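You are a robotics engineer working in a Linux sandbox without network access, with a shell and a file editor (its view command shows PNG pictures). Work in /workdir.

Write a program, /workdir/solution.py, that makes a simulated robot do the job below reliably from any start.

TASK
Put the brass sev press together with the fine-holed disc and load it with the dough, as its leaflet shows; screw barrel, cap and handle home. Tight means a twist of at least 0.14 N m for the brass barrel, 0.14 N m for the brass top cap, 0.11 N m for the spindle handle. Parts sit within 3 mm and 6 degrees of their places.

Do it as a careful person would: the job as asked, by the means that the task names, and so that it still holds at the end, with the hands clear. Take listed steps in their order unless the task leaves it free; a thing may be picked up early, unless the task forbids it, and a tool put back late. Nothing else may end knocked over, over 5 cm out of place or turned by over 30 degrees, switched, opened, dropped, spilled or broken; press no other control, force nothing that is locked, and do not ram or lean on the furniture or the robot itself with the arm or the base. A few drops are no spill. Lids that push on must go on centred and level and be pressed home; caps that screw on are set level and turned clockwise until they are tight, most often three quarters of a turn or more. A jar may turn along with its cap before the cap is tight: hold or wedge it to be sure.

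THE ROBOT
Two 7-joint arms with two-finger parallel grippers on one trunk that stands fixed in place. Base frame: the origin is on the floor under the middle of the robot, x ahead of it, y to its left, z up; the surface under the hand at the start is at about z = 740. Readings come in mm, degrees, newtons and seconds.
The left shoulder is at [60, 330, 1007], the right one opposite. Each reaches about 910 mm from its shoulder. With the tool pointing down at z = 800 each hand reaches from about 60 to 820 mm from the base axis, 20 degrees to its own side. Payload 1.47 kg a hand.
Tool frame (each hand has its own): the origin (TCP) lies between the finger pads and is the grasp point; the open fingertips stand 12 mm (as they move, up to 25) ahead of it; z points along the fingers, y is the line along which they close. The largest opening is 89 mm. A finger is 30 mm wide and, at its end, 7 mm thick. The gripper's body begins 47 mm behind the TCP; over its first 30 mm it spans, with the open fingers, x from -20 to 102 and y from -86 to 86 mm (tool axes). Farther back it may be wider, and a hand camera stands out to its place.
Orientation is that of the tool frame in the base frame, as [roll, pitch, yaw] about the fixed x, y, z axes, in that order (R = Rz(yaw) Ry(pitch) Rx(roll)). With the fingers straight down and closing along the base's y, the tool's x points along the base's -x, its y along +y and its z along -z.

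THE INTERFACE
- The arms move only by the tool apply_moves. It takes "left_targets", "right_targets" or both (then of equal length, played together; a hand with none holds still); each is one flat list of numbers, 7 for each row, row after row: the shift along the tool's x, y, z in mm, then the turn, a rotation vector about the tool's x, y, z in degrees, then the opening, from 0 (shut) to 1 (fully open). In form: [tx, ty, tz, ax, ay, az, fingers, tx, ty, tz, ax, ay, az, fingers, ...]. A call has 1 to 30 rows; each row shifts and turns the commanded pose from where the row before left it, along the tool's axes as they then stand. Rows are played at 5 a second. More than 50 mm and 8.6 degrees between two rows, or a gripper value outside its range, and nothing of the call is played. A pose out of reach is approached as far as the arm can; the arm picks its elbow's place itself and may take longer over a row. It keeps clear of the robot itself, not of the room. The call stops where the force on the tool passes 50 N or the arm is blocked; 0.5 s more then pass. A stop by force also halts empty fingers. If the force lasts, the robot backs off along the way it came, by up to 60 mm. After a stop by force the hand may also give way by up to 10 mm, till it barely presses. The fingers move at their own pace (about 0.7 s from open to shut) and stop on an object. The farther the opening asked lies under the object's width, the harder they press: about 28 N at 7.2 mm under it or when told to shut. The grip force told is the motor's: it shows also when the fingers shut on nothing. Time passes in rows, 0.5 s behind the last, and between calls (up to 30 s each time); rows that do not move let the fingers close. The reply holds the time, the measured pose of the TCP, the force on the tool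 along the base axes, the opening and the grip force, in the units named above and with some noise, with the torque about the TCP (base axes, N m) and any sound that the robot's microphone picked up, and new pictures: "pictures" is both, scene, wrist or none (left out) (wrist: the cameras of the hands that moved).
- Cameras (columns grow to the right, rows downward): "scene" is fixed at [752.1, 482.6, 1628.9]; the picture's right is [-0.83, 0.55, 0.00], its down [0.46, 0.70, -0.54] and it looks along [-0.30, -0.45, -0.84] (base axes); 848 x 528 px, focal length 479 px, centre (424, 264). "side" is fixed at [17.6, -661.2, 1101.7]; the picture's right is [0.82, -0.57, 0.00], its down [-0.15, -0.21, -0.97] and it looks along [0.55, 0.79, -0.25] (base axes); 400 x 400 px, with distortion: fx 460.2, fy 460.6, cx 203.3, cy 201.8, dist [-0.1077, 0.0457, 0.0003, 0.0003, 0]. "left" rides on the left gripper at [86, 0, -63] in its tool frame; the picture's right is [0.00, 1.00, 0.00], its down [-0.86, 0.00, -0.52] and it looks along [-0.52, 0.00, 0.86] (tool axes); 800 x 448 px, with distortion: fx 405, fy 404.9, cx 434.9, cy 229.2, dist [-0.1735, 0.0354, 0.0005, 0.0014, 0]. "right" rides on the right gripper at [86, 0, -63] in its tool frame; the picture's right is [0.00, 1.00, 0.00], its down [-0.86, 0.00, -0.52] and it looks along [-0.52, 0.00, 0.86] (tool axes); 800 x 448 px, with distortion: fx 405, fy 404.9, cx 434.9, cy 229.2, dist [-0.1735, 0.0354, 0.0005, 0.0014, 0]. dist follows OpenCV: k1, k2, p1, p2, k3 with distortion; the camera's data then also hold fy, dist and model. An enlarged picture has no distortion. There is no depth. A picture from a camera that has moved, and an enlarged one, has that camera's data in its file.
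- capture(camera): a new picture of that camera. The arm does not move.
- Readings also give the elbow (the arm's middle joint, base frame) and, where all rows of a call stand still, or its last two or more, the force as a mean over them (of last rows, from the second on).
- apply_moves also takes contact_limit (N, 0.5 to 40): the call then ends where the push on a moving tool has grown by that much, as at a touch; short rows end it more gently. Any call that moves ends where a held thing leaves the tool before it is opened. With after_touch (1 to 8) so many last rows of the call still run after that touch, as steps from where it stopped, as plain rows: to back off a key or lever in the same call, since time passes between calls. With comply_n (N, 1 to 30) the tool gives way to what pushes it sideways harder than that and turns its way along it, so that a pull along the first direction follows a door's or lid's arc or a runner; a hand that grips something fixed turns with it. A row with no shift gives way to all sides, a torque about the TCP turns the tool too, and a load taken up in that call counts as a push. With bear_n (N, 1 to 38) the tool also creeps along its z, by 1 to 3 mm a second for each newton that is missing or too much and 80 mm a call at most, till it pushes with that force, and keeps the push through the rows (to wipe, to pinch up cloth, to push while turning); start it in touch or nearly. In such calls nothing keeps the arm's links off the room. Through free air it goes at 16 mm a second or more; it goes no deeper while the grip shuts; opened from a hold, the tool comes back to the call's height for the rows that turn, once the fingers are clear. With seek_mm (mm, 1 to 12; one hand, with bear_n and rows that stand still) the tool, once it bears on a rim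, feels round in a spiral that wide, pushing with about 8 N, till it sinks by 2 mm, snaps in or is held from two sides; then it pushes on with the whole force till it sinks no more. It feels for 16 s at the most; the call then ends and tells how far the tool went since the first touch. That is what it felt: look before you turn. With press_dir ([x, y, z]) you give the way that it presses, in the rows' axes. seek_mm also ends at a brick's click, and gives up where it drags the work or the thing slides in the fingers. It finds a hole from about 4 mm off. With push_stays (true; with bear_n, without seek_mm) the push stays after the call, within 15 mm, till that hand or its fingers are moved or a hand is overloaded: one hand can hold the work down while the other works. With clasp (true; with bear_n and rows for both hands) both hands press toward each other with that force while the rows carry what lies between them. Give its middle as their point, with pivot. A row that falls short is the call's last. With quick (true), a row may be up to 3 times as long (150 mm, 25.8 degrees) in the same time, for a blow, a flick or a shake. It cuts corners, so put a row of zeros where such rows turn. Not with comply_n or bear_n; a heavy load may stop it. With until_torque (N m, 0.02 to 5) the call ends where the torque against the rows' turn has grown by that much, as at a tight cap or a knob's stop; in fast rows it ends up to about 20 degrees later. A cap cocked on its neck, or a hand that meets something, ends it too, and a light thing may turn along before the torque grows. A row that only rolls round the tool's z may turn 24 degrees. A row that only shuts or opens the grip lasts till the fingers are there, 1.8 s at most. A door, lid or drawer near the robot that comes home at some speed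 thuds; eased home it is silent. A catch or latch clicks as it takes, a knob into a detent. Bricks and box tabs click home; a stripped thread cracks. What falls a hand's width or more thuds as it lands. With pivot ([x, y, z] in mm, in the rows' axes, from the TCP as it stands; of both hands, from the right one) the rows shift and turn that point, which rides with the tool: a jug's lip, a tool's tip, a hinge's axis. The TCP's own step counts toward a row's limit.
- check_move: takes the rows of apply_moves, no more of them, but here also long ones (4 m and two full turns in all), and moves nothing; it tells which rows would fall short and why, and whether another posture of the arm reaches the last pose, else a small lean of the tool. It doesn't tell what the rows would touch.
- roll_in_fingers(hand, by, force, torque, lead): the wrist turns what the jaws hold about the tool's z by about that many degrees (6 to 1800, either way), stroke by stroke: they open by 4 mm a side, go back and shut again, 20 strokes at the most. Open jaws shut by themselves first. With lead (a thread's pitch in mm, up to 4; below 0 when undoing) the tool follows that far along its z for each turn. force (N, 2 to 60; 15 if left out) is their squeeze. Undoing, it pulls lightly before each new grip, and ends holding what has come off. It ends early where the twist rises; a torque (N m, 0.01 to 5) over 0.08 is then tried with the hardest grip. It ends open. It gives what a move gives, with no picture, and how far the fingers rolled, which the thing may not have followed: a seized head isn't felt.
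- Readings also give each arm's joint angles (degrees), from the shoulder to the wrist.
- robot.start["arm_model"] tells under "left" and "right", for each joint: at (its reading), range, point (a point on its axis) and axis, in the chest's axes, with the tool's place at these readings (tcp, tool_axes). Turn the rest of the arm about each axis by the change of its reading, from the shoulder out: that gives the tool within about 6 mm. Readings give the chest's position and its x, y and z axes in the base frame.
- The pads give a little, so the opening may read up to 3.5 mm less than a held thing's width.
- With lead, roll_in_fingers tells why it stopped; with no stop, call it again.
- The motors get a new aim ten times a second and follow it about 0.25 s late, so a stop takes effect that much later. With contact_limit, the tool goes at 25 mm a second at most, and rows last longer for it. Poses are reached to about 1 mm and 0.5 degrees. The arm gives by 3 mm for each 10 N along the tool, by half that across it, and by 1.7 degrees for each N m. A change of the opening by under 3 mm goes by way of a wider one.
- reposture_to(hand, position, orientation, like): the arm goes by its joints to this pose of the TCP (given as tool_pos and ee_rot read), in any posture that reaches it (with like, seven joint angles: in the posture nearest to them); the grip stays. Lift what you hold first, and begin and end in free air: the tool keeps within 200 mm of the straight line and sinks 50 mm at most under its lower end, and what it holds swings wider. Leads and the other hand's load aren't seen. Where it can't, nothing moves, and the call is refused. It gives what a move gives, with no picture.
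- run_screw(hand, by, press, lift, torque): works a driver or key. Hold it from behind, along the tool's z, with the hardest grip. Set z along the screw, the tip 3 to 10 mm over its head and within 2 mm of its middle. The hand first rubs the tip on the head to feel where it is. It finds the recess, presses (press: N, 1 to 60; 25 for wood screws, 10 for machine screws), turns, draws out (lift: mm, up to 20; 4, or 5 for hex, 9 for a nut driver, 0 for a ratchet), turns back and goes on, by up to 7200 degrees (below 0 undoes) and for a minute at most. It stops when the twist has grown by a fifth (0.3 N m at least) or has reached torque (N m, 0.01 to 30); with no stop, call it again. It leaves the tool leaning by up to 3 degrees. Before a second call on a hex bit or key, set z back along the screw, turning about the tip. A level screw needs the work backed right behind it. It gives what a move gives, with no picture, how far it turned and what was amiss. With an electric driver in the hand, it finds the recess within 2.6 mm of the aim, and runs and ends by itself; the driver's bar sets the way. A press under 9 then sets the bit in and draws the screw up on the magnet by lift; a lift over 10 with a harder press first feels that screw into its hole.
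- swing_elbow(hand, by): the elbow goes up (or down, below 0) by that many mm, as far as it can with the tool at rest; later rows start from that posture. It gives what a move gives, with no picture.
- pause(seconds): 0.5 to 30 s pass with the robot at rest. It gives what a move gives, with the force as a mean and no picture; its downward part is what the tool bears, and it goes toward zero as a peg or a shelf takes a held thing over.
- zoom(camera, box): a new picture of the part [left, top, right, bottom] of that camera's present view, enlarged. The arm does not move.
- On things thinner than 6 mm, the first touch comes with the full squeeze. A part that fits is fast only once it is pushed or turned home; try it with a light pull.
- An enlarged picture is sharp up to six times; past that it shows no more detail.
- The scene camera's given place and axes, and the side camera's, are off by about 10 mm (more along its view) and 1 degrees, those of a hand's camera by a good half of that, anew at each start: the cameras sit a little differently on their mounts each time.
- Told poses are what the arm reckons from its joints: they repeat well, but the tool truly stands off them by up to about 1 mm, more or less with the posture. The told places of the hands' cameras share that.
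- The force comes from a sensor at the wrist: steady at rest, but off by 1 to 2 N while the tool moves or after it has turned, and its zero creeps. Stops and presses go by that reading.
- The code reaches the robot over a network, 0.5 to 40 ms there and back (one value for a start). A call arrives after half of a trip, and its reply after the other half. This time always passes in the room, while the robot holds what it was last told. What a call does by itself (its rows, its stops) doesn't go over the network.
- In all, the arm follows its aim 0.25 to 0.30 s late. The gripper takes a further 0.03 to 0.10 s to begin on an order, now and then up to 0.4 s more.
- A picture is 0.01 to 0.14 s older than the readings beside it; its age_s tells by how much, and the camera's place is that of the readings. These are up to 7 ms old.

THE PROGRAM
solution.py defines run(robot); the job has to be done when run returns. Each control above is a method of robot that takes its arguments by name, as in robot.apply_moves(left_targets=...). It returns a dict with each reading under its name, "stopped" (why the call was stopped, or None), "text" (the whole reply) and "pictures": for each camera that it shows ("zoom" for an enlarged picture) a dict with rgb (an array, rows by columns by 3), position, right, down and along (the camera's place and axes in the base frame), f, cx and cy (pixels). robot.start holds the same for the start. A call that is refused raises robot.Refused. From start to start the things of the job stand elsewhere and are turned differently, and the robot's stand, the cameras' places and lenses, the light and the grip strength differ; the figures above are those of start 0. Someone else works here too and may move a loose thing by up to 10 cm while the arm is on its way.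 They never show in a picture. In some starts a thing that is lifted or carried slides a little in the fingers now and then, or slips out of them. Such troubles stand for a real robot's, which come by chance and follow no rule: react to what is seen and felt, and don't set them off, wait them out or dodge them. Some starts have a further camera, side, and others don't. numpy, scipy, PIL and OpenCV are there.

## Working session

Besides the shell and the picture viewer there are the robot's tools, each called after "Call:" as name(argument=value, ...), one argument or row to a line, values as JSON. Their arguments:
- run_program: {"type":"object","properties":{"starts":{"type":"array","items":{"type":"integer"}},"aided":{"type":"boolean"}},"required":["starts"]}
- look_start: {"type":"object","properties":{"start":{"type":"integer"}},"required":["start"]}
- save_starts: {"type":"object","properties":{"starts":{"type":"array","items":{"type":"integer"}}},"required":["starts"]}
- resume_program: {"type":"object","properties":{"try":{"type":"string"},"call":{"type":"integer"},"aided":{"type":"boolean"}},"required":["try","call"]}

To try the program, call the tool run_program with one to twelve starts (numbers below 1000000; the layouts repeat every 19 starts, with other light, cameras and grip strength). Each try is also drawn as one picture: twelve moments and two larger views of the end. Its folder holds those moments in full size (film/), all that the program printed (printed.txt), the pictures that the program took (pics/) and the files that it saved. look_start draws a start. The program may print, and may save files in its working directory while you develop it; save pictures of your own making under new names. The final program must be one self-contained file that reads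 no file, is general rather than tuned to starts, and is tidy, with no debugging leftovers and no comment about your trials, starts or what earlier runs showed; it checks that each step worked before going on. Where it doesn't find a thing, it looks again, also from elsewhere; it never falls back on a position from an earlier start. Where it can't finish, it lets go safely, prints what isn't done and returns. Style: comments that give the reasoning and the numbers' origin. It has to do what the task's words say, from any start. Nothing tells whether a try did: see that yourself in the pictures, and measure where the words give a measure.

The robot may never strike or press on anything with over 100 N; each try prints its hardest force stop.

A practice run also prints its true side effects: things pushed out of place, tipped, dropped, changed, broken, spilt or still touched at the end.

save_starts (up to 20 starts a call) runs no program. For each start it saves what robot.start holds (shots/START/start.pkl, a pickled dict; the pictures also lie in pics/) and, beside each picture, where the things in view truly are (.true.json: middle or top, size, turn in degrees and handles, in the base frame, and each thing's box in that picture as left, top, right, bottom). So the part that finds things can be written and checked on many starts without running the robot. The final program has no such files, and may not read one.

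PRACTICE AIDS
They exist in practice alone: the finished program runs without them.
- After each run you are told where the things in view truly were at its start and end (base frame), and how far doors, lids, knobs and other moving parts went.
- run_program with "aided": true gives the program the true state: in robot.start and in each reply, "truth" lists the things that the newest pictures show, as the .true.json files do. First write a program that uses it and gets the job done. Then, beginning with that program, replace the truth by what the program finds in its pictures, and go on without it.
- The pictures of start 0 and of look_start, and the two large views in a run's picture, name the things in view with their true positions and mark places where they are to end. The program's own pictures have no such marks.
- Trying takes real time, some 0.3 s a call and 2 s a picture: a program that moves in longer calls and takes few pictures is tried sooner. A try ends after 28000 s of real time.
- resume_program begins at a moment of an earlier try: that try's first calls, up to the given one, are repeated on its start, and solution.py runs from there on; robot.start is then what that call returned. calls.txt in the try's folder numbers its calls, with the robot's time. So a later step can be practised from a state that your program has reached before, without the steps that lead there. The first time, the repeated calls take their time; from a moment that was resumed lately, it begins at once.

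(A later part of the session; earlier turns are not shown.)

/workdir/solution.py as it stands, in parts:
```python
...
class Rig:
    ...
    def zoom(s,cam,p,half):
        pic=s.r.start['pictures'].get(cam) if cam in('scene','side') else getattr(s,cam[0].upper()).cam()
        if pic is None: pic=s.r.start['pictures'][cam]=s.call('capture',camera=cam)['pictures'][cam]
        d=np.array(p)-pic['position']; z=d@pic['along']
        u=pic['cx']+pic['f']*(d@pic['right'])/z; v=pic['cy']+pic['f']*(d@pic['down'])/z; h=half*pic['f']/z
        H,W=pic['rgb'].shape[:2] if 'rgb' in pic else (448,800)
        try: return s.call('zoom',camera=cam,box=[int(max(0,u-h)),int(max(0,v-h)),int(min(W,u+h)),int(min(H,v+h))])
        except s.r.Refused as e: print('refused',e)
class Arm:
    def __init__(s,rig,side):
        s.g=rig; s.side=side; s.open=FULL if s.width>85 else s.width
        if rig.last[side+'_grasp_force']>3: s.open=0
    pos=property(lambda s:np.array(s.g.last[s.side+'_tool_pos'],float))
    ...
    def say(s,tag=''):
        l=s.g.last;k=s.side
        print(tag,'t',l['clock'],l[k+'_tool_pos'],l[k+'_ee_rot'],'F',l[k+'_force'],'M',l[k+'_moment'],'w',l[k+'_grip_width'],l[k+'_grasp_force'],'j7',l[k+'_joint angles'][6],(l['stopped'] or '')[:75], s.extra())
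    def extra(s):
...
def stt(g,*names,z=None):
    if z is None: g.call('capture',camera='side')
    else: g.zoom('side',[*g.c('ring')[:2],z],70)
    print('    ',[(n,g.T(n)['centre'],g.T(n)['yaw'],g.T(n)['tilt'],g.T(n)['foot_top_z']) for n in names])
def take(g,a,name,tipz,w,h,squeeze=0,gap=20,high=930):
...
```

```bash
cd /workdir; mkdir -p src; cat > src/a_head.py <<'E'
import cv2
import numpy as np
from scipy.optimize import least_squares
from scipy.spatial.transform import Rotation

UP = np.array([0.0, 0.0, 1.0])
FULL_OPENING = 89.0


class Trouble(Exception):
    """A step did not go as planned; the message says what was seen or felt."""


def unit(v):
    v = np.asarray(v, float)
    return v / np.maximum(np.linalg.norm(v, axis=-1, keepdims=True), 1e-9)


def wrap(degrees):
    return (degrees + 180.0) % 360.0 - 180.0


def azimuth(v):
    return float(np.degrees(np.arctan2(v[1], v[0])))


def level_direction(degrees):
    return np.array([np.cos(np.radians(degrees)), np.sin(np.radians(degrees)), 0.0])


def angle_between(a, b):
    return float(np.degrees(np.arccos(np.clip(unit(a) @ unit(b), -1.0, 1.0))))


def swing(a, b):
    """The smallest rotation that takes direction a to direction b."""
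    return Rotation.from_rotvec(unit(np.cross(a, b)) * angle_between(a, b), degrees=True).as_matrix()


def leaning(toward, degrees):
    """The upward direction, leant by so many degrees toward an azimuth."""
    return UP * np.cos(np.radians(degrees)) + level_direction(toward) * np.sin(np.radians(degrees))


def tool_axes(camera_azimuth, back=UP):
    """Tool axes (columns) with the fingers pointing against `back`, the camera toward an azimuth."""
    x = level_direction(camera_azimuth)
    return swing(UP, back) @ np.column_stack([x, np.cross(x, UP), -UP])


def tip_reach(opening):
    """How far the fingertips stand ahead of the TCP.

    The fingers ride on 55 mm parallel links, which gives the stated 12 mm when
    they are open and 25 mm when they are nearly shut.
    """
    return float(np.sqrt(55.0 ** 2 - (opening / 2 - 9.0) ** 2) - 30.0)

E
cat > src/c_arm.py <<'E'

# ----------------------------------------------------------------------------
# Moving
# ----------------------------------------------------------------------------

class Rig:
    """The robot together with its newest readings."""

    def __init__(self, robot):
        self.robot = robot
        self.readings = robot.start

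    def call(self, control, **arguments):
        try:
            reply = getattr(self.robot, control)(**arguments)
        except self.robot.Refused as refusal:
            raise Trouble(f"{control} was refused: {refusal}") from refusal
        if "left_tool_pos" in reply:
            self.readings = reply
        return reply


class Arm:
    """One arm, driven by poses in the base frame.

    Its "heading" is the azimuth of the hand camera, counted from the line that
    runs from the shoulder to the hand. With the tool pointing down this is close
    to the angle of joint 7, so turning from one heading to another never runs
    that joint into its end.
    """

    def __init__(self, rig, side):
        start = rig.robot.start
        model = start["arm_model"][side]
        self.rig = rig
        self.side = side
        self.sign = 1.0 if side == "left" else -1.0
        self.shoulder = np.array(start["chest position"]) + np.array(model["point"][0]) @ start["chest axes"]
        self.wrist_sign = -np.sign(np.dot(model["axis"][6], model["tool_axes"][2]))
        self.opening = FULL_OPENING     # as last asked for
        self.mount = np.zeros(6)        # how the camera sits off its told place: mm, degrees

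    def reading(self, name):
        return np.array(self.rig.readings[f"{self.side}_{name}"], float)

    @property
    def position(self):
        return self.reading("tool_pos")

    @property
    def axes(self):
        return Rotation.from_euler("xyz", self.reading("ee_rot"), degrees=True).as_matrix()

    @property
    def width(self):
        return float(self.reading("grip_width"))

    @property
    def wrist(self):
        """Joint 7, counted anticlockwise as seen from above."""
        return float(self.wrist_sign * self.reading("joint angles")[6])

    @property
    def heading(self):
        return self.heading_of(self.position, self.axes, self.wrist)

    def bearing(self, position):
        return azimuth(position - self.shoulder)

    def heading_of(self, position, axes, near=0.0):
        camera = azimuth(swing(-axes[:, 2], UP) @ axes[:, 0])
        return near + wrap(camera - self.bearing(position) - near)

    def row(self, shift=(0, 0, 0), turn=(0, 0, 0)):
        return [*shift, *turn, self.opening / FULL_OPENING]

    def play(self, rows, **options):
        """Plays rows, 30 to a call. Returns why they were stopped, or None."""
        for first in range(0, len(rows), 30):
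            flat = [float(value) for row in rows[first:first + 30] for value in row]
            stopped = self.rig.call("apply_moves", **{f"{self.side}_targets": flat}, **options)["stopped"]
            if stopped:
                return stopped
        return None

    def rows_to(self, position, heading=None, back=UP, speed=150.0, eased=True):
        """Rows along the straight line to a pose. Without a heading the tool keeps its yaw."""
        here, axes = self.position, self.axes
        start, start_back = here, -axes[:, 2]
        start_yaw = self.heading + self.bearing(here)
        turn = 0.0 if heading is None else heading + self.bearing(position) - start_yaw
        # Five rows a second; easing makes the middle ones 1.5 times the mean, so
        # 5.5 degrees a row stays under the limit of 8.6.
        count = int(max(np.linalg.norm(position - here) / (speed / 5),
                        (abs(turn) + angle_between(start_back, back)) / 5.5)) + 1
        rows = []
        for share in np.arange(1, count + 1) / count:
            if eased:
                share = share * share * (3 - 2 * share)
            point = start + share * (position - start)
            turned = tool_axes(start_yaw + share * turn, start_back + share * (back - start_back))
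            rows.append(self.row(axes.T @ (point - here),
                                 Rotation.from_matrix(axes.T @ turned).as_rotvec(degrees=True)))
            here, axes = point, turned
        return rows

    def move(self, position, heading=None, back=UP, speed=150.0):
        """A move through free air."""
        stopped = self.play(self.rows_to(position, heading, back, speed))
        if stopped:
            raise Trouble(stopped)
        if np.linalg.norm(self.position - position) > 6.0:
            raise Trouble(f"the {self.side} hand fell short of {np.round(position)}")

    def feel_to(self, position, back=UP, speed=25.0, limit=4.0):
        """A slow move that ends at the first touch. Returns whether it touched."""
        stopped = self.play(self.rows_to(position, None, back, speed, eased=False), contact_limit=limit)
        if stopped and "as was asked" not in stopped:
            raise Trouble(stopped)
        return bool(stopped)

    def creep_to(self, position, back=UP, limit=4.0):
        """Arrives within about 0.3 mm. Returns whether it touched something on the way.

        The joints stick within a band of about 1 mm, so a correction made at rest
        only shows in the next move. Here each correction rides on a further piece
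        of the approach.
        """
        rest = (self.position - position) @ back
        for share in (0.5, 0.2, 0.0, 0.0, 0.0):
            if self.feel_to(position + back * rest * share, back, 15.0, limit):
                return True
            if not share and np.linalg.norm(self.position - position) < 0.35:
                break
        return False

    def rise(self, height):
        """Straight up until the TCP is at least that high."""
        if self.position[2] < height - 2.0:
            self.move(np.array([*self.position[:2], height]), back=-self.axes[:, 2], speed=100.0)

    def grip(self, opening):
        self.opening = float(np.clip(opening, 0.0, FULL_OPENING))
        self.play([self.row()] * 2)

    def roll_rows(self, clockwise, step=22.0):
        count = int(abs(clockwise) / step) + 1
        return [self.row(turn=(0, 0, clockwise / count))] * count

    def bear(self, rows, force, **options):
        """Plays rows while pushing straight down with a force.

        Under load the arm gives way mostly by pivoting at the shoulder. Its aim has
        to creep along that arc, or the push would also shove the work outward.
        """
        out = self.position - self.shoulder
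        arc = unit(level_direction(azimuth(out)) * out[2] - UP * np.hypot(out[0], out[1]))
        return self.play(rows, bear_n=force, press_dir=(self.axes.T @ arc).tolist(), **options)

E
cat > dev/main2.py <<'E'
import pickle
LOG=[]; TR={}
def P(*a): print(*[np.round(x,2).tolist() if isinstance(x,(np.ndarray,float)) else x for x in a])
def run(robot):
    try: job(robot)
    except Trouble as e: print('TROUBLE',e)
    finally: pickle.dump(LOG,open('log.pkl','wb'))
    print('.'*2100)
def job(robot):
    g=Rig(robot); L,R=Arm(g,'left'),Arm(g,'right')
    def note(r):
        for t in r.get('truth',[]):
            o=TR.get(t['name'])
            if o and np.linalg.norm(np.subtract(o['centre'],t['centre']))>8 and cur[0] not in t['name']: print('MOVED',g.readings['clock'],t['name'],o['centre'],t['centre'],t.get('tilt'))
            TR[t['name']]=t
    cur=['xx']; note(robot.start)
    T=lambda n:[t for k,t in TR.items() if n in k][0]
    C=lambda n:np.array(T(n)['centre'])
    def S(n): t=T(n); return (n,t['centre'],t['yaw'],t['tilt'])
    def snap(a,tag,p=None,half=45):
        if p is None: r=g.call('capture',camera=a.side); pic=r['pictures'][a.side]
        else:
            k=robot.start['pictures'][a.side]
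            d=a.axes.T@(p-a.position)-[86,0,-63]; z=d@[-.515,0,.857]
            u=k['cx']+k['f']*d[1]/z; v=k['cy']+k['f']*(d@[-.857,0,-.515])/z; h=half*k['f']/z
            r=g.call('zoom',camera=a.side,box=[int(max(0,u-h)),int(max(0,v-h)),int(min(800,u+h)),int(min(448,v+h))]); pic=r['pictures']['zoom']
        note(r); pic=dict(pic); pic['rgb']=cv2.imencode('.png',pic['rgb'])[1]
        LOG.append(dict(tag=tag,side=a.side,pic=pic,pos=a.position,axes=a.axes,width=a.width,truth=dict(TR),t=g.readings['clock']))
    def aim(a,target,az,el,dist):
        back=leaning(az,59-el); ax=tool_axes(az,back)
        p=target+leaning(az,90-el)*dist-ax@[86,0,-63]
        a.move(p,wrap(az-a.bearing(p)),back)
    def park(a):
        a.rise(1000); p=np.array([380,a.sign*330+ring[1]*.6,1040.]); a.move(p,a.sign*90)
    other=lambda a:R if a is L else L
    b=C('board'); ring=C('ring')+[0,0,11]
    for a,dy in ((L,240),(R,-240),(L,70)):
        a.move(np.array([b[0]+70,b[1]+dy,1050]),-a.sign*140,leaning(0,22)); snap(a,'survey'); P('survey',a.reading('joint angles'),a.reading('elbow'))
    park(L); R.move(np.array([b[0]+70,b[1]-70,1050]),140,leaning(0,22)); snap(R,'survey')
    for a in (R,L):
        for h,off in ((-130,(0,0,130)),(-60,(35,0,170)),(10,(0,-30,120)),(85,(0,0,70))):
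            ring=C('ring')+[0,0,11]
            a.move(ring+off,a.sign*h); snap(a,'calib',ring)
        ring=C('ring')+[0,0,11]
        a.grip(52); a.move(ring+[0,0,32]); t=a.feel_to(ring+[0,0,14],speed=5,limit=2.5); P('touch',t,a.position[2]-tip_reach(a.width),a.reading('force')); snap(a,'touch',ring,40)
        a.rise(900); a.grip(89); park(a)
    def take(a,n,tipz,w,squeeze):
        for i in range(3):
            cur[0]='xx'
            for k in range(2):
                c=C(n); top=T(n)['foot_top_z'][1]
                if T(n)['tilt']>40: raise Trouble('lying '+str(S(n)))
                back=UP
                if T(n)['tilt']>5:
                    d=c-b; back=leaning(azimuth([np.sign(d[0]),0]) if abs(d[0])-170>abs(d[1])-320 else 90*np.sign(d[1]),T(n)['tilt'])
                def cost(h):
                    ax=tool_axes(h+a.bearing(c)); m=0
                    for o in ('ring','barrel','dough','piston','cap','spindle','star','slotted'):
                        if o!=n:
                            d=np.abs(ax.T@(C(o)-c))[:2]-[15,w/2+28]; m+=max(0,45-np.linalg.norm(np.maximum(d,0)))
                            d=np.abs(ax.T@(C(o)-c)-[86,0,0])[:2]-[16,16]
                            if T(o)['foot_top_z'][1]>820: m+=max(0,50-np.linalg.norm(np.maximum(d,0)))
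                    return m+abs(h-a.sign*90)/40+max(0,(c+86*ax[:,0]-b)[0]-170)/5
                h=min(range(-130,131,10),key=cost)
                if n=='spindle': h=wrap(-90-a.bearing(c))
                a.rise(940); 
                p=c+back*(top-c[2]+100); a.move(np.array([*p[:2],max(p[2],940)]),h,back); a.move(p,h,back); snap(a,'hover '+n,c,60)
                if np.linalg.norm(C(n)-c)<3: break
            cur[0]=n
            a.grip(w+18); p=c+back*(tipz+tip_reach(w))
            if a.feel_to(p+back*8,back) or a.creep_to(p,back): P('TOUCHED',a.position)
            snap(a,'around '+n,c,45); a.grip(squeeze); P('grip',n,a.width,a.reading('grasp_force'),a.position-p,g.readings['clock'])
            try:
                a.rise(c[2]+tipz+tip_reach(w)+(140 if n!='fine' else 110)); snap(a,'lifted '+n,a.position+a.axes[:,2]*(tipz+tip_reach(w)),50); P('  lifted',a.axes.T@(C(n)-a.position)-[0,0,tipz+tip_reach(w)],T(n)['tilt'])
                a.move(np.array([*C('ring')[:2],a.position[2]]),a.sign*85)
                if a.width>w-3.5 and a.reading('grasp_force')>2: return
            except Trouble as e: P('STOP',e)
            snap(a,'lost'); note(g.call('capture',camera='scene')); note(g.call('capture',camera='side')); P('DROP',S(n),a.position,g.readings['clock'])
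        raise Trouble('no grip')
    def above(a,n,z,tipz,w):
        r=C('ring'); p=np.array([r[0],r[1],z]); o=other(a)
        a.move(p+[0,0,8]); a.creep_to(p); c=p-UP*(tipz+tip_reach(w)); low=T(n)['size'][2]/2
        aim(o,c-UP*low*.4,o.sign*90,30,330)
        snap(a,'held '+n,c,50); snap(o,'watch '+n,c-UP*10,max(45,low+25)); P('  above',a.axes.T@(C(n)-a.position)-[0,0,tipz+tip_reach(w)],T(n)['tilt'],a.position-p)
        e=C(n)-c
        if np.linalg.norm(e)>2: p=p-e; a.creep_to(p)
        return p
    def after(a,n,z):
        p=np.array([*C('ring')[:2],z]); a.rise(z+100); a.grip(89); snap(a,'after '+n,p); snap(other(a),'wafter '+n,p,60); P('after',S(n),S('ring'),g.readings['clock'])
    def screw(a,n,w,force,hard,thr):
        park(other(a)); total=0
        def regrip(by):
            a.grip(89 if n=='spindle' else w+12); z=a.position[2]
            a.play([a.row((0,0,-5))]+a.roll_rows(-by)); note(g.call('capture',camera='side'))
            a.feel_to(np.array([*C('ring')[:2],z+1.5 if n!='spindle' else T(n)['foot_top_z'][1]+3])); a.grip(0)
            if abs(a.width-w)>2.5: raise Trouble('width %.1f'%a.width)
        if n!='spindle': regrip(140-a.wrist)
        while total<3200:
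            if a.wrist<-90: regrip(180 if n=='spindle' else 140-a.wrist); first=True
            elif total==0: first=True
            w0=a.wrist; s=a.bear([a.row()]*(4 if first else 0)+a.roll_rows(59,12),force,until_torque=thr,push_stays=w0-59>=-90); first=False
            total+=w0-a.wrist
            if s:
                P('stop',n,total,a.position,s[25:50],a.reading('moment')[2])
                a.bear([a.row()]*4+a.roll_rows(12,1.5)+[a.row()]*2,hard,push_stays=True); m=a.reading('moment')[2]; f=a.reading('force')
                a.bear([a.row()]*4,2); a.play([a.row()]*2); m1=a.reading('moment')[2]; a.grip(w+14); m2=a.reading('moment')[2]
                note(g.call('capture',camera='side')); P('  twist',m-m1,m-m2,f,a.position,S(n),S('ring')); first=True
                if m-m2>.1: return
                a.grip(0)
        raise Trouble('never tight')
    def hand(n):
        a=min((L,R),key=lambda a:np.linalg.norm(C(n)-a.shoulder)); park(other(a)); return a
    a=hand('fine'); take(a,'fine',-3,49,43); p=above(a,'fine',790+tip_reach(49),-3,49); a.creep_to(p-UP*3.5); a.grip(60); after(a,'fine',780)
    a=hand('barrel'); take(a,'barrel',37,50,0); p=above(a,'barrel',897,37,50); a.feel_to(p-UP*16,speed=8); P('set',a.position)
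    if a.position[2]>p[2]-9: a.bear([a.row()]*5,10,seek_mm=3); P('seek',a.position)
    screw(a,'barrel',50,28,35,.12); after(a,'barrel',865)
    a=hand('dough'); take(a,'dough',19,40,35); p=above(a,'dough',948,19,40); t=a.feel_to(np.array([*p[:2],871+tip_reach(40)]),limit=3); P('in',t,a.position); a.grip(52); after(a,'dough',860)
    aim(a,np.array([*p[:2],834]),a.sign*60,85,200); snap(a,'into dough',np.array([*p[:2],850]),35)
    a=hand('piston'); take(a,'piston',4.5,14,0); p=above(a,'piston',917,4.5,14); a.creep_to(p-UP*4); t=a.feel_to(np.array([*p[:2],896]),speed=10,limit=3); P('in',t,a.position); a.grip(24); after(a,'piston',860)
    a=hand('cap'); take(a,'cap',5.5,21,0); p=above(a,'cap',919,5.5,21); a.feel_to(p-UP*18,speed=8); P('set',a.position)
    if a.position[2]>p[2]-10: a.bear([a.row()]*5,10,seek_mm=3); P('seek',a.position)
    screw(a,'cap',21,28,35,.12); after(a,'cap',880)
    a=hand('spindle'); take(a,'spindle',30,16,0); p=above(a,'spindle',997,30,16); a.feel_to(p-UP*24,speed=8); P('set',a.position)
    if a.position[2]>p[2]-10: a.bear([a.row()]*5,10,seek_mm=3); P('seek',a.position)
    screw(a,'spindle',16,10,13,.09); after(a,'spindle',940); park(a)
E
cat src/a_head.py src/c_arm.py dev/main2.py > solution.py; sed -i "s/    print('.'\*2100)//" solution.py
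```

```text
(no output)
```

Call:
run_program(
  starts=[0,3],
  aided=true,
)

```text
start 0: the program ran to its end; ended at 272 s after 199 calls; force stops 0; side effects: none; picture: runs/012_start0/film.png
truly, at the start (base frame, mm): brass foot ring middle [433.0, 91.0, 775.0], turned -90.0 degrees; fine-holed disc middle [423.0, 341.0, 763.0], turned -90.0 degrees; gram dough roll middle [552.0, -224.0, 780.0], turned -80.0 degrees; brass piston middle [413.0, -219.0, 762.0], turned 158.0 degrees; brass barrel middle [521.0, 180.0, 797.0], turned -164.0 degrees; brass top cap middle [516.0, -68.0, 763.0], turned -21.0 degrees; spindle handle middle [473.0, -169.0, 802.0], turned -90.0 degrees; slotted disc middle [378.0, 251.0, 763.0], turned -90.0 degrees; blue board middle [403.0, 91.0, 760.0], turned -90.0 degrees; star disc middle [333.0, 341.0, 763.0], turned -90.0 degrees; sev press leaflet middle [722.0, 302.0, 873.0], turned -81.0 degrees; saffron napkin middle [483.0, -412.0, 760.0], its own corners [[573.0, -337.0, 741.0], [464.0, -367.0, 741.0], [414.0, -400.0, 741.0], [534.0, -479.0, 744.0]], 23% lying open
truly, at the end (base frame, mm): brass foot ring middle [429.0, 50.0, 775.0], turned 34.0 degrees; fine-holed disc middle [429.0, 50.0, 773.0], turned -47.0 degrees; gram dough roll middle [430.0, 51.0, 804.0], turned -41.0 degrees; brass piston middle [413.0, -219.0, 762.0], turned 158.0 degrees; brass barrel middle [429.0, 50.0, 824.0], turned -137.0 degrees; brass top cap middle [516.0, -68.0, 763.0], turned -21.0 degrees; spindle handle middle [473.0, -169.0, 802.0], turned -90.0 degrees; blue board middle [403.0, 91.0, 760.0], turned -90.0 degrees; slotted disc middle [378.0, 251.0, 763.0], turned -90.0 degrees; star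 disc middle [333.0, 341.0, 763.0], turned -90.0 degrees; sev press leaflet middle [722.0, 302.0, 873.0], turned -81.0 degrees
, -149.9] [159.0, -261.0, 1279.0]
survey [32.7, 12.3, -16.5, 87.2, 9.5, 102.2, -146.2] [162.0, 282.1, 1283.1]
touch True 786.08 [0.1, 0.0, 0.3]
touch True 786.28 [0.0, 0.2, 0.2]
grip fine 48.4 16.4 [-0.2, 0.4, -0.27] 91.8
  lifted [-0.09, -0.21, -0.17] 0
  above [-0.68, 0.03, -0.57] 1 [0.3, 0.5, -0.57]
after ('fine', [433.0, 91.0, 773.0], -171.0, 0) ('ring', [433.0, 91.0, 775.0], -90.0, 0) 111.7
grip barrel 49.9 28.0 [-0.1, 0.4, 0.18] 127.8
  lifted [-0.49, -0.22, -0.72] 0
  above [-0.1, -0.55, -0.62] 0 [0.0, 0.6, 0.0]
set [432.2, 91.5, 885.5]
MOVED 160.8 brass foot ring [432.0, 92.0, 775.0] [422.0, 57.0, 775.0] 1
MOVED 160.8 fine-holed disc [432.0, 91.0, 773.0] [422.0, 57.0, 774.0] 1
stop barrel 275.7 [428.1, 56.8, 881.0] nd): the torque grew by t -0.01
MOVED 173.6 brass foot ring [422.0, 57.0, 775.0] [425.0, 42.0, 775.0] 0
MOVED 173.6 fine-holed disc [422.0, 57.0, 774.0] [425.0, 43.0, 773.0] 0
  twist -0.07 -0.04 [0.4, 2.7, 36.7] [428.8, 56.9, 879.3] ('barrel', [425.0, 42.0, 825.0], 12.0, 0) ('ring', [425.0, 42.0, 775.0], 27.0, 0)
stop barrel 308.9 [431.7, 53.3, 881.5] nd): the torque grew by t 0.03
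  twist -0.06 -0.03 [0.8, 1.1, 36.5] [432.5, 53.3, 880.4] ('barrel', [422.0, 44.0, 824.0], -34.0, 0) ('ring', [422.0, 44.0, 775.0], 28.0, 0)
stop barrel 334.8 [433.0, 48.5, 881.9] nd): the torque grew by t 0.08
  twist 0.05 0.08 [-3.9, -4.1, 36.4] [434.2, 48.1, 880.5] ('barrel', [423.0, 48.0, 824.0], -71.0, 0) ('ring', [423.0, 48.0, 775.0], 30.0, 0)
stop barrel 358.3 [431.3, 42.5, 880.5] nd): the torque grew by t 0.03
  twist 0.06 0.05 [-7.8, 5.5, 38.4] [429.5, 41.2, 880.7] ('barrel', [425.0, 51.0, 824.0], -108.0, 0) ('ring', [425.0, 51.0, 775.0], 32.0, 0)
stop barrel 363.6 [428.4, 40.8, 880.6] nd): the torque grew by t 0.01
  twist 0.12 0.1 [-9.4, 5.9, 39.4] [427.1, 39.3, 880.7] ('barrel', [426.0, 50.0, 824.0], -125.0, 0) ('ring', [426.0, 50.0, 775.0], 33.0, 0)
stop barrel 364.5 [427.5, 39.6, 880.7] nd): the torque grew by t 0.01
  twist 0.08 0.11 [-8.2, 3.7, 37.5] [427.0, 38.8, 880.2] ('barrel', [429.0, 50.0, 824.0], -137.0, 0) ('ring', [429.0, 50.0, 775.0], 34.0, 0)
after ('barrel', [429.0, 50.0, 824.0], -137.0, 0) ('ring', [429.0, 50.0, 775.0], 34.0, 0) 228.3
grip dough 39.2 13.8 [-0.1, 0.3, 0.31] 251.7
  lifted [-0.39, -0.2, -0.29] 0
  above [-0.16, 0.23, 0.61] 0 [1.0, -0.9, 0.5]
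in True [428.8, 50.4, 895.6]
after ('dough', [430.0, 51.0, 804.0], -41.0, 0) ('ring', [429.0, 50.0, 775.0], 34.0, 0) 269.9
TROUBLE the right hand fell short of [413.  78. 939.]

start 3: the program ran to its end; ended at 171 s after 124 calls; force stops 0; side effects: none; picture: runs/012_start3/film.png
truly, at the start (base frame, mm): brass foot ring middle [477.0, 9.0, 775.0], turned 178.0 degrees; fine-holed disc middle [431.0, 287.0, 763.0], turned -90.0 degrees; gram dough roll middle [323.0, -267.0, 780.0], turned 33.0 degrees; brass piston middle [237.0, -73.0, 761.0], turned -93.0 degrees; brass barrel middle [361.0, -52.0, 797.0], turned -42.0 degrees; brass top cap middle [268.0, 101.0, 763.0], turned -168.0 degrees; spindle handle middle [485.0, -223.0, 802.0], turned -90.0 degrees; slotted disc middle [387.0, 196.0, 763.0], turned -90.0 degrees; blue board middle [413.0, 36.0, 760.0], turned -90.0 degrees; star disc middle [341.0, 286.0, 763.0], turned -90.0 degrees; saffron napkin middle [483.0, -462.0, 760.0], its own corners [[573.0, -387.0, 741.0], [464.0, -417.0, 741.0], [414.0, -450.0, 741.0], [534.0, -529.0, 744.0]], 23% lying open
truly, at the end (base frame, mm): brass foot ring middle [452.0, -60.0, 780.0], turned 178.0 degrees; fine-holed disc middle [453.0, -61.0, 779.0], turned 2.0 degrees; gram dough roll middle [323.0, -267.0, 780.0], turned 33.0 degrees; brass piston middle [237.0, -73.0, 761.0], turned -93.0 degrees; brass barrel middle [454.0, -110.0, 778.0], turned -177.0 degrees; brass top cap middle [268.0, 101.0, 763.0], turned -168.0 degrees; spindle handle middle [485.0, -223.0, 802.0], turned -90.0 degrees; blue board middle [413.0, 36.0, 760.0], turned -90.0 degrees; star disc middle [341.0, 286.0, 763.0], turned -90.0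 degrees; slotted disc middle [387.0, 196.0, 763.0], turned -90.0 degrees; sev press leaflet middle [758.0, 200.0, 873.0], turned -76.0 degrees; saffron napkin middle [483.0, -462.0, 760.0], its own corners [[573.0, -387.0, 741.0], [464.0, -417.0, 741.0], [414.0, -450.0, 741.0], [534.0, -529.0, 744.0]], 23% lying open
survey [21.9, 9.4, -17.8, 90.7, 4.5, 102.4, -143.4] [155.9, 308.8, 1288.2]
survey [68.8, 25.0, -70.9, 86.5, 22.8, 107.2, -159.2] [157.1, -217.9, 1264.9]
survey [28.9, 18.3, -7.1, 78.5, 10.4, 103.7, -145.3] [187.2, 266.9, 1269.0]
touch True 785.88 [-0.2, 0.0, 0.6]
touch True 785.68 [-0.3, 0.2, 0.5]
grip fine 48.4 13.6 [0.2, 0.6, 0.23] 92.3
  lifted [-0.99, 1.26, -0.68] 1
  above [-2.16, 0.75, -0.18] 0 [0.8, 0.1, 0.83]
after ('fine', [477.0, 9.0, 773.0], -88.0, 0) ('ring', [477.0, 9.0, 775.0], 178.0, 0) 114.9
grip barrel 49.6 28.4 [0.2, 0.3, 0.48] 134.1
  lifted [0.07, -0.1, -0.02] 1
  above [-0.03, -0.17, -0.82] 1 [-0.1, 0.0, -0.2]
set [476.9, 8.5, 885.4]
MOVED 166.3 brass foot ring [476.0, 9.0, 775.0] [452.0, -60.0, 780.0] 92
MOVED 166.3 fine-holed disc [476.0, 10.0, 773.0] [453.0, -61.0, 779.0] 92
TROUBLE width 0.0
```

```bash
cd /workdir && ls && ls src dev runs && cat src/a_head.py src/c_arm.py
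```

```text
dev
mont.py
my
pics
pr.sh
runs
shots
show_truth.py
solution.py
src
start0
dev:
fitc.py
lib0.py
main1.py
main2.py

runs:
002_start13
003_start0
004_start0
005_start0
006_start0
007_start0
008_start15
008_start8
009_start8
010_start8
011_start8
012_start0
012_start3

src:
a_head.py
c_arm.py
import cv2
import numpy as np
from scipy.optimize import least_squares
from scipy.spatial.transform import Rotation

UP = np.array([0.0, 0.0, 1.0])
FULL_OPENING = 89.0


class Trouble(Exception):
    """A step did not go as planned; the message says what was seen or felt."""


def unit(v):
    v = np.asarray(v, float)
    return v / np.maximum(np.linalg.norm(v, axis=-1, keepdims=True), 1e-9)


def wrap(degrees):
    return (degrees + 180.0) % 360.0 - 180.0


def azimuth(v):
    return float(np.degrees(np.arctan2(v[1], v[0])))


def level_direction(degrees):
    return np.array([np.cos(np.radians(degrees)), np.sin(np.radians(degrees)), 0.0])


def angle_between(a, b):
    return float(np.degrees(np.arccos(np.clip(unit(a) @ unit(b), -1.0, 1.0))))


def swing(a, b):
    """The smallest rotation that takes direction a to direction b."""
    return Rotation.from_rotvec(unit(np.cross(a, b)) * angle_between(a, b), degrees=True).as_matrix()


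def leaning(toward, degrees):
    """The upward direction, leant by so many degrees toward an azimuth."""
    return UP * np.cos(np.radians(degrees)) + level_direction(toward) * np.sin(np.radians(degrees))


def tool_axes(camera_azimuth, back=UP):
    """Tool axes (columns) with the fingers pointing against `back`, the camera toward an azimuth."""
    x = level_direction(camera_azimuth)
    return swing(UP, back) @ np.column_stack([x, np.cross(x, UP), -UP])


def tip_reach(opening):
    """How far the fingertips stand ahead of the TCP.

    The fingers ride on 55 mm parallel links, which gives the stated 12 mm when
    they are open and 25 mm when they are nearly shut.
    """
    return float(np.sqrt(55.0 ** 2 - (opening / 2 - 9.0) ** 2) - 30.0)


# ----------------------------------------------------------------------------
# Moving
# ----------------------------------------------------------------------------

class Rig:
    """The robot together with its newest readings."""

    def __init__(self, robot):
        self.robot = robot
        self.readings = robot.start

    def call(self, control, **arguments):
        try:
            reply = getattr(self.robot, control)(**arguments)
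        except self.robot.Refused as refusal:
            raise Trouble(f"{control} was refused: {refusal}") from refusal
        if "left_tool_pos" in reply:
            self.readings = reply
        return reply


class Arm:
    """One arm, driven by poses in the base frame.

    Its "heading" is the azimuth of the hand camera, counted from the line that
    runs from the shoulder to the hand. With the tool pointing down this is close
    to the angle of joint 7, so turning from one heading to another never runs
    that joint into its end.
    """

    def __init__(self, rig, side):
        start = rig.robot.start
        model = start["arm_model"][side]
        self.rig = rig
        self.side = side
        self.sign = 1.0 if side == "left" else -1.0
        self.shoulder = np.array(start["chest position"]) + np.array(model["point"][0]) @ start["chest axes"]
        self.wrist_sign = -np.sign(np.dot(model["axis"][6], model["tool_axes"][2]))
        self.opening = FULL_OPENING     # as last asked for
        self.mount = np.zeros(6)        # how the camera sits off its told place: mm, degrees

    def reading(self, name):
        return np.array(self.rig.readings[f"{self.side}_{name}"], float)

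    @property
    def position(self):
        return self.reading("tool_pos")

    @property
    def axes(self):
        return Rotation.from_euler("xyz", self.reading("ee_rot"), degrees=True).as_matrix()

    @property
    def width(self):
        return float(self.reading("grip_width"))

    @property
    def wrist(self):
        """Joint 7, counted anticlockwise as seen from above."""
        return float(self.wrist_sign * self.reading("joint angles")[6])

    @property
    def heading(self):
        return self.heading_of(self.position, self.axes, self.wrist)

    def bearing(self, position):
        return azimuth(position - self.shoulder)

    def heading_of(self, position, axes, near=0.0):
        camera = azimuth(swing(-axes[:, 2], UP) @ axes[:, 0])
        return near + wrap(camera - self.bearing(position) - near)

    def row(self, shift=(0, 0, 0), turn=(0, 0, 0)):
        return [*shift, *turn, self.opening / FULL_OPENING]

    def play(self, rows, **options):
        """Plays rows, 30 to a call. Returns why they were stopped, or None."""
        for first in range(0, len(rows), 30):
            flat = [float(value) for row in rows[first:first + 30] for value in row]
            stopped = self.rig.call("apply_moves", **{f"{self.side}_targets": flat}, **options)["stopped"]
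            if stopped:
                return stopped
        return None

    def rows_to(self, position, heading=None, back=UP, speed=150.0, eased=True):
        """Rows along the straight line to a pose. Without a heading the tool keeps its yaw."""
        here, axes = self.position, self.axes
        start, start_back = here, -axes[:, 2]
        start_yaw = self.heading + self.bearing(here)
        turn = 0.0 if heading is None else heading + self.bearing(position) - start_yaw
        # Five rows a second; easing makes the middle ones 1.5 times the mean, so
        # 5.5 degrees a row stays under the limit of 8.6.
        count = int(max(np.linalg.norm(position - here) / (speed / 5),
                        (abs(turn) + angle_between(start_back, back)) / 5.5)) + 1
        rows = []
        for share in np.arange(1, count + 1) / count:
            if eased:
                share = share * share * (3 - 2 * share)
            point = start + share * (position - start)
            turned = tool_axes(start_yaw + share * turn, start_back + share * (back - start_back))
            rows.append(self.row(axes.T @ (point - here),
                                 Rotation.from_matrix(axes.T @ turned).as_rotvec(degrees=True)))
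            here, axes = point, turned
        return rows

    def move(self, position, heading=None, back=UP, speed=150.0):
        """A move through free air."""
        stopped = self.play(self.rows_to(position, heading, back, speed))
        if stopped:
            raise Trouble(stopped)
        if np.linalg.norm(self.position - position) > 6.0:
            raise Trouble(f"the {self.side} hand fell short of {np.round(position)}")

    def feel_to(self, position, back=UP, speed=25.0, limit=4.0):
        """A slow move that ends at the first touch. Returns whether it touched."""
        stopped = self.play(self.rows_to(position, None, back, speed, eased=False), contact_limit=limit)
        if stopped and "as was asked" not in stopped:
            raise Trouble(stopped)
        return bool(stopped)

    def creep_to(self, position, back=UP, limit=4.0):
        """Arrives within about 0.3 mm. Returns whether it touched something on the way.

        The joints stick within a band of about 1 mm, so a correction made at rest
        only shows in the next move. Here each correction rides on a further piece
        of the approach.
        """
        rest = (self.position - position) @ back
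        for share in (0.5, 0.2, 0.0, 0.0, 0.0):
            if self.feel_to(position + back * rest * share, back, 15.0, limit):
                return True
            if not share and np.linalg.norm(self.position - position) < 0.35:
                break
        return False

    def rise(self, height):
        """Straight up until the TCP is at least that high."""
        if self.position[2] < height - 2.0:
            self.move(np.array([*self.position[:2], height]), back=-self.axes[:, 2], speed=100.0)

    def grip(self, opening):
        self.opening = float(np.clip(opening, 0.0, FULL_OPENING))
        self.play([self.row()] * 2)

    def roll_rows(self, clockwise, step=22.0):
        count = int(abs(clockwise) / step) + 1
        return [self.row(turn=(0, 0, clockwise / count))] * count

    def bear(self, rows, force, **options):
        """Plays rows while pushing straight down with a force.

        Under load the arm gives way mostly by pivoting at the shoulder. Its aim has
        to creep along that arc, or the push would also shove the work outward.
        """
        out = self.position - self.shoulder
        arc = unit(level_direction(azimuth(out)) * out[2] - UP * np.hypot(out[0], out[1]))
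        return self.play(rows, bear_n=force, press_dir=(self.axes.T @ arc).tolist(), **options)
```

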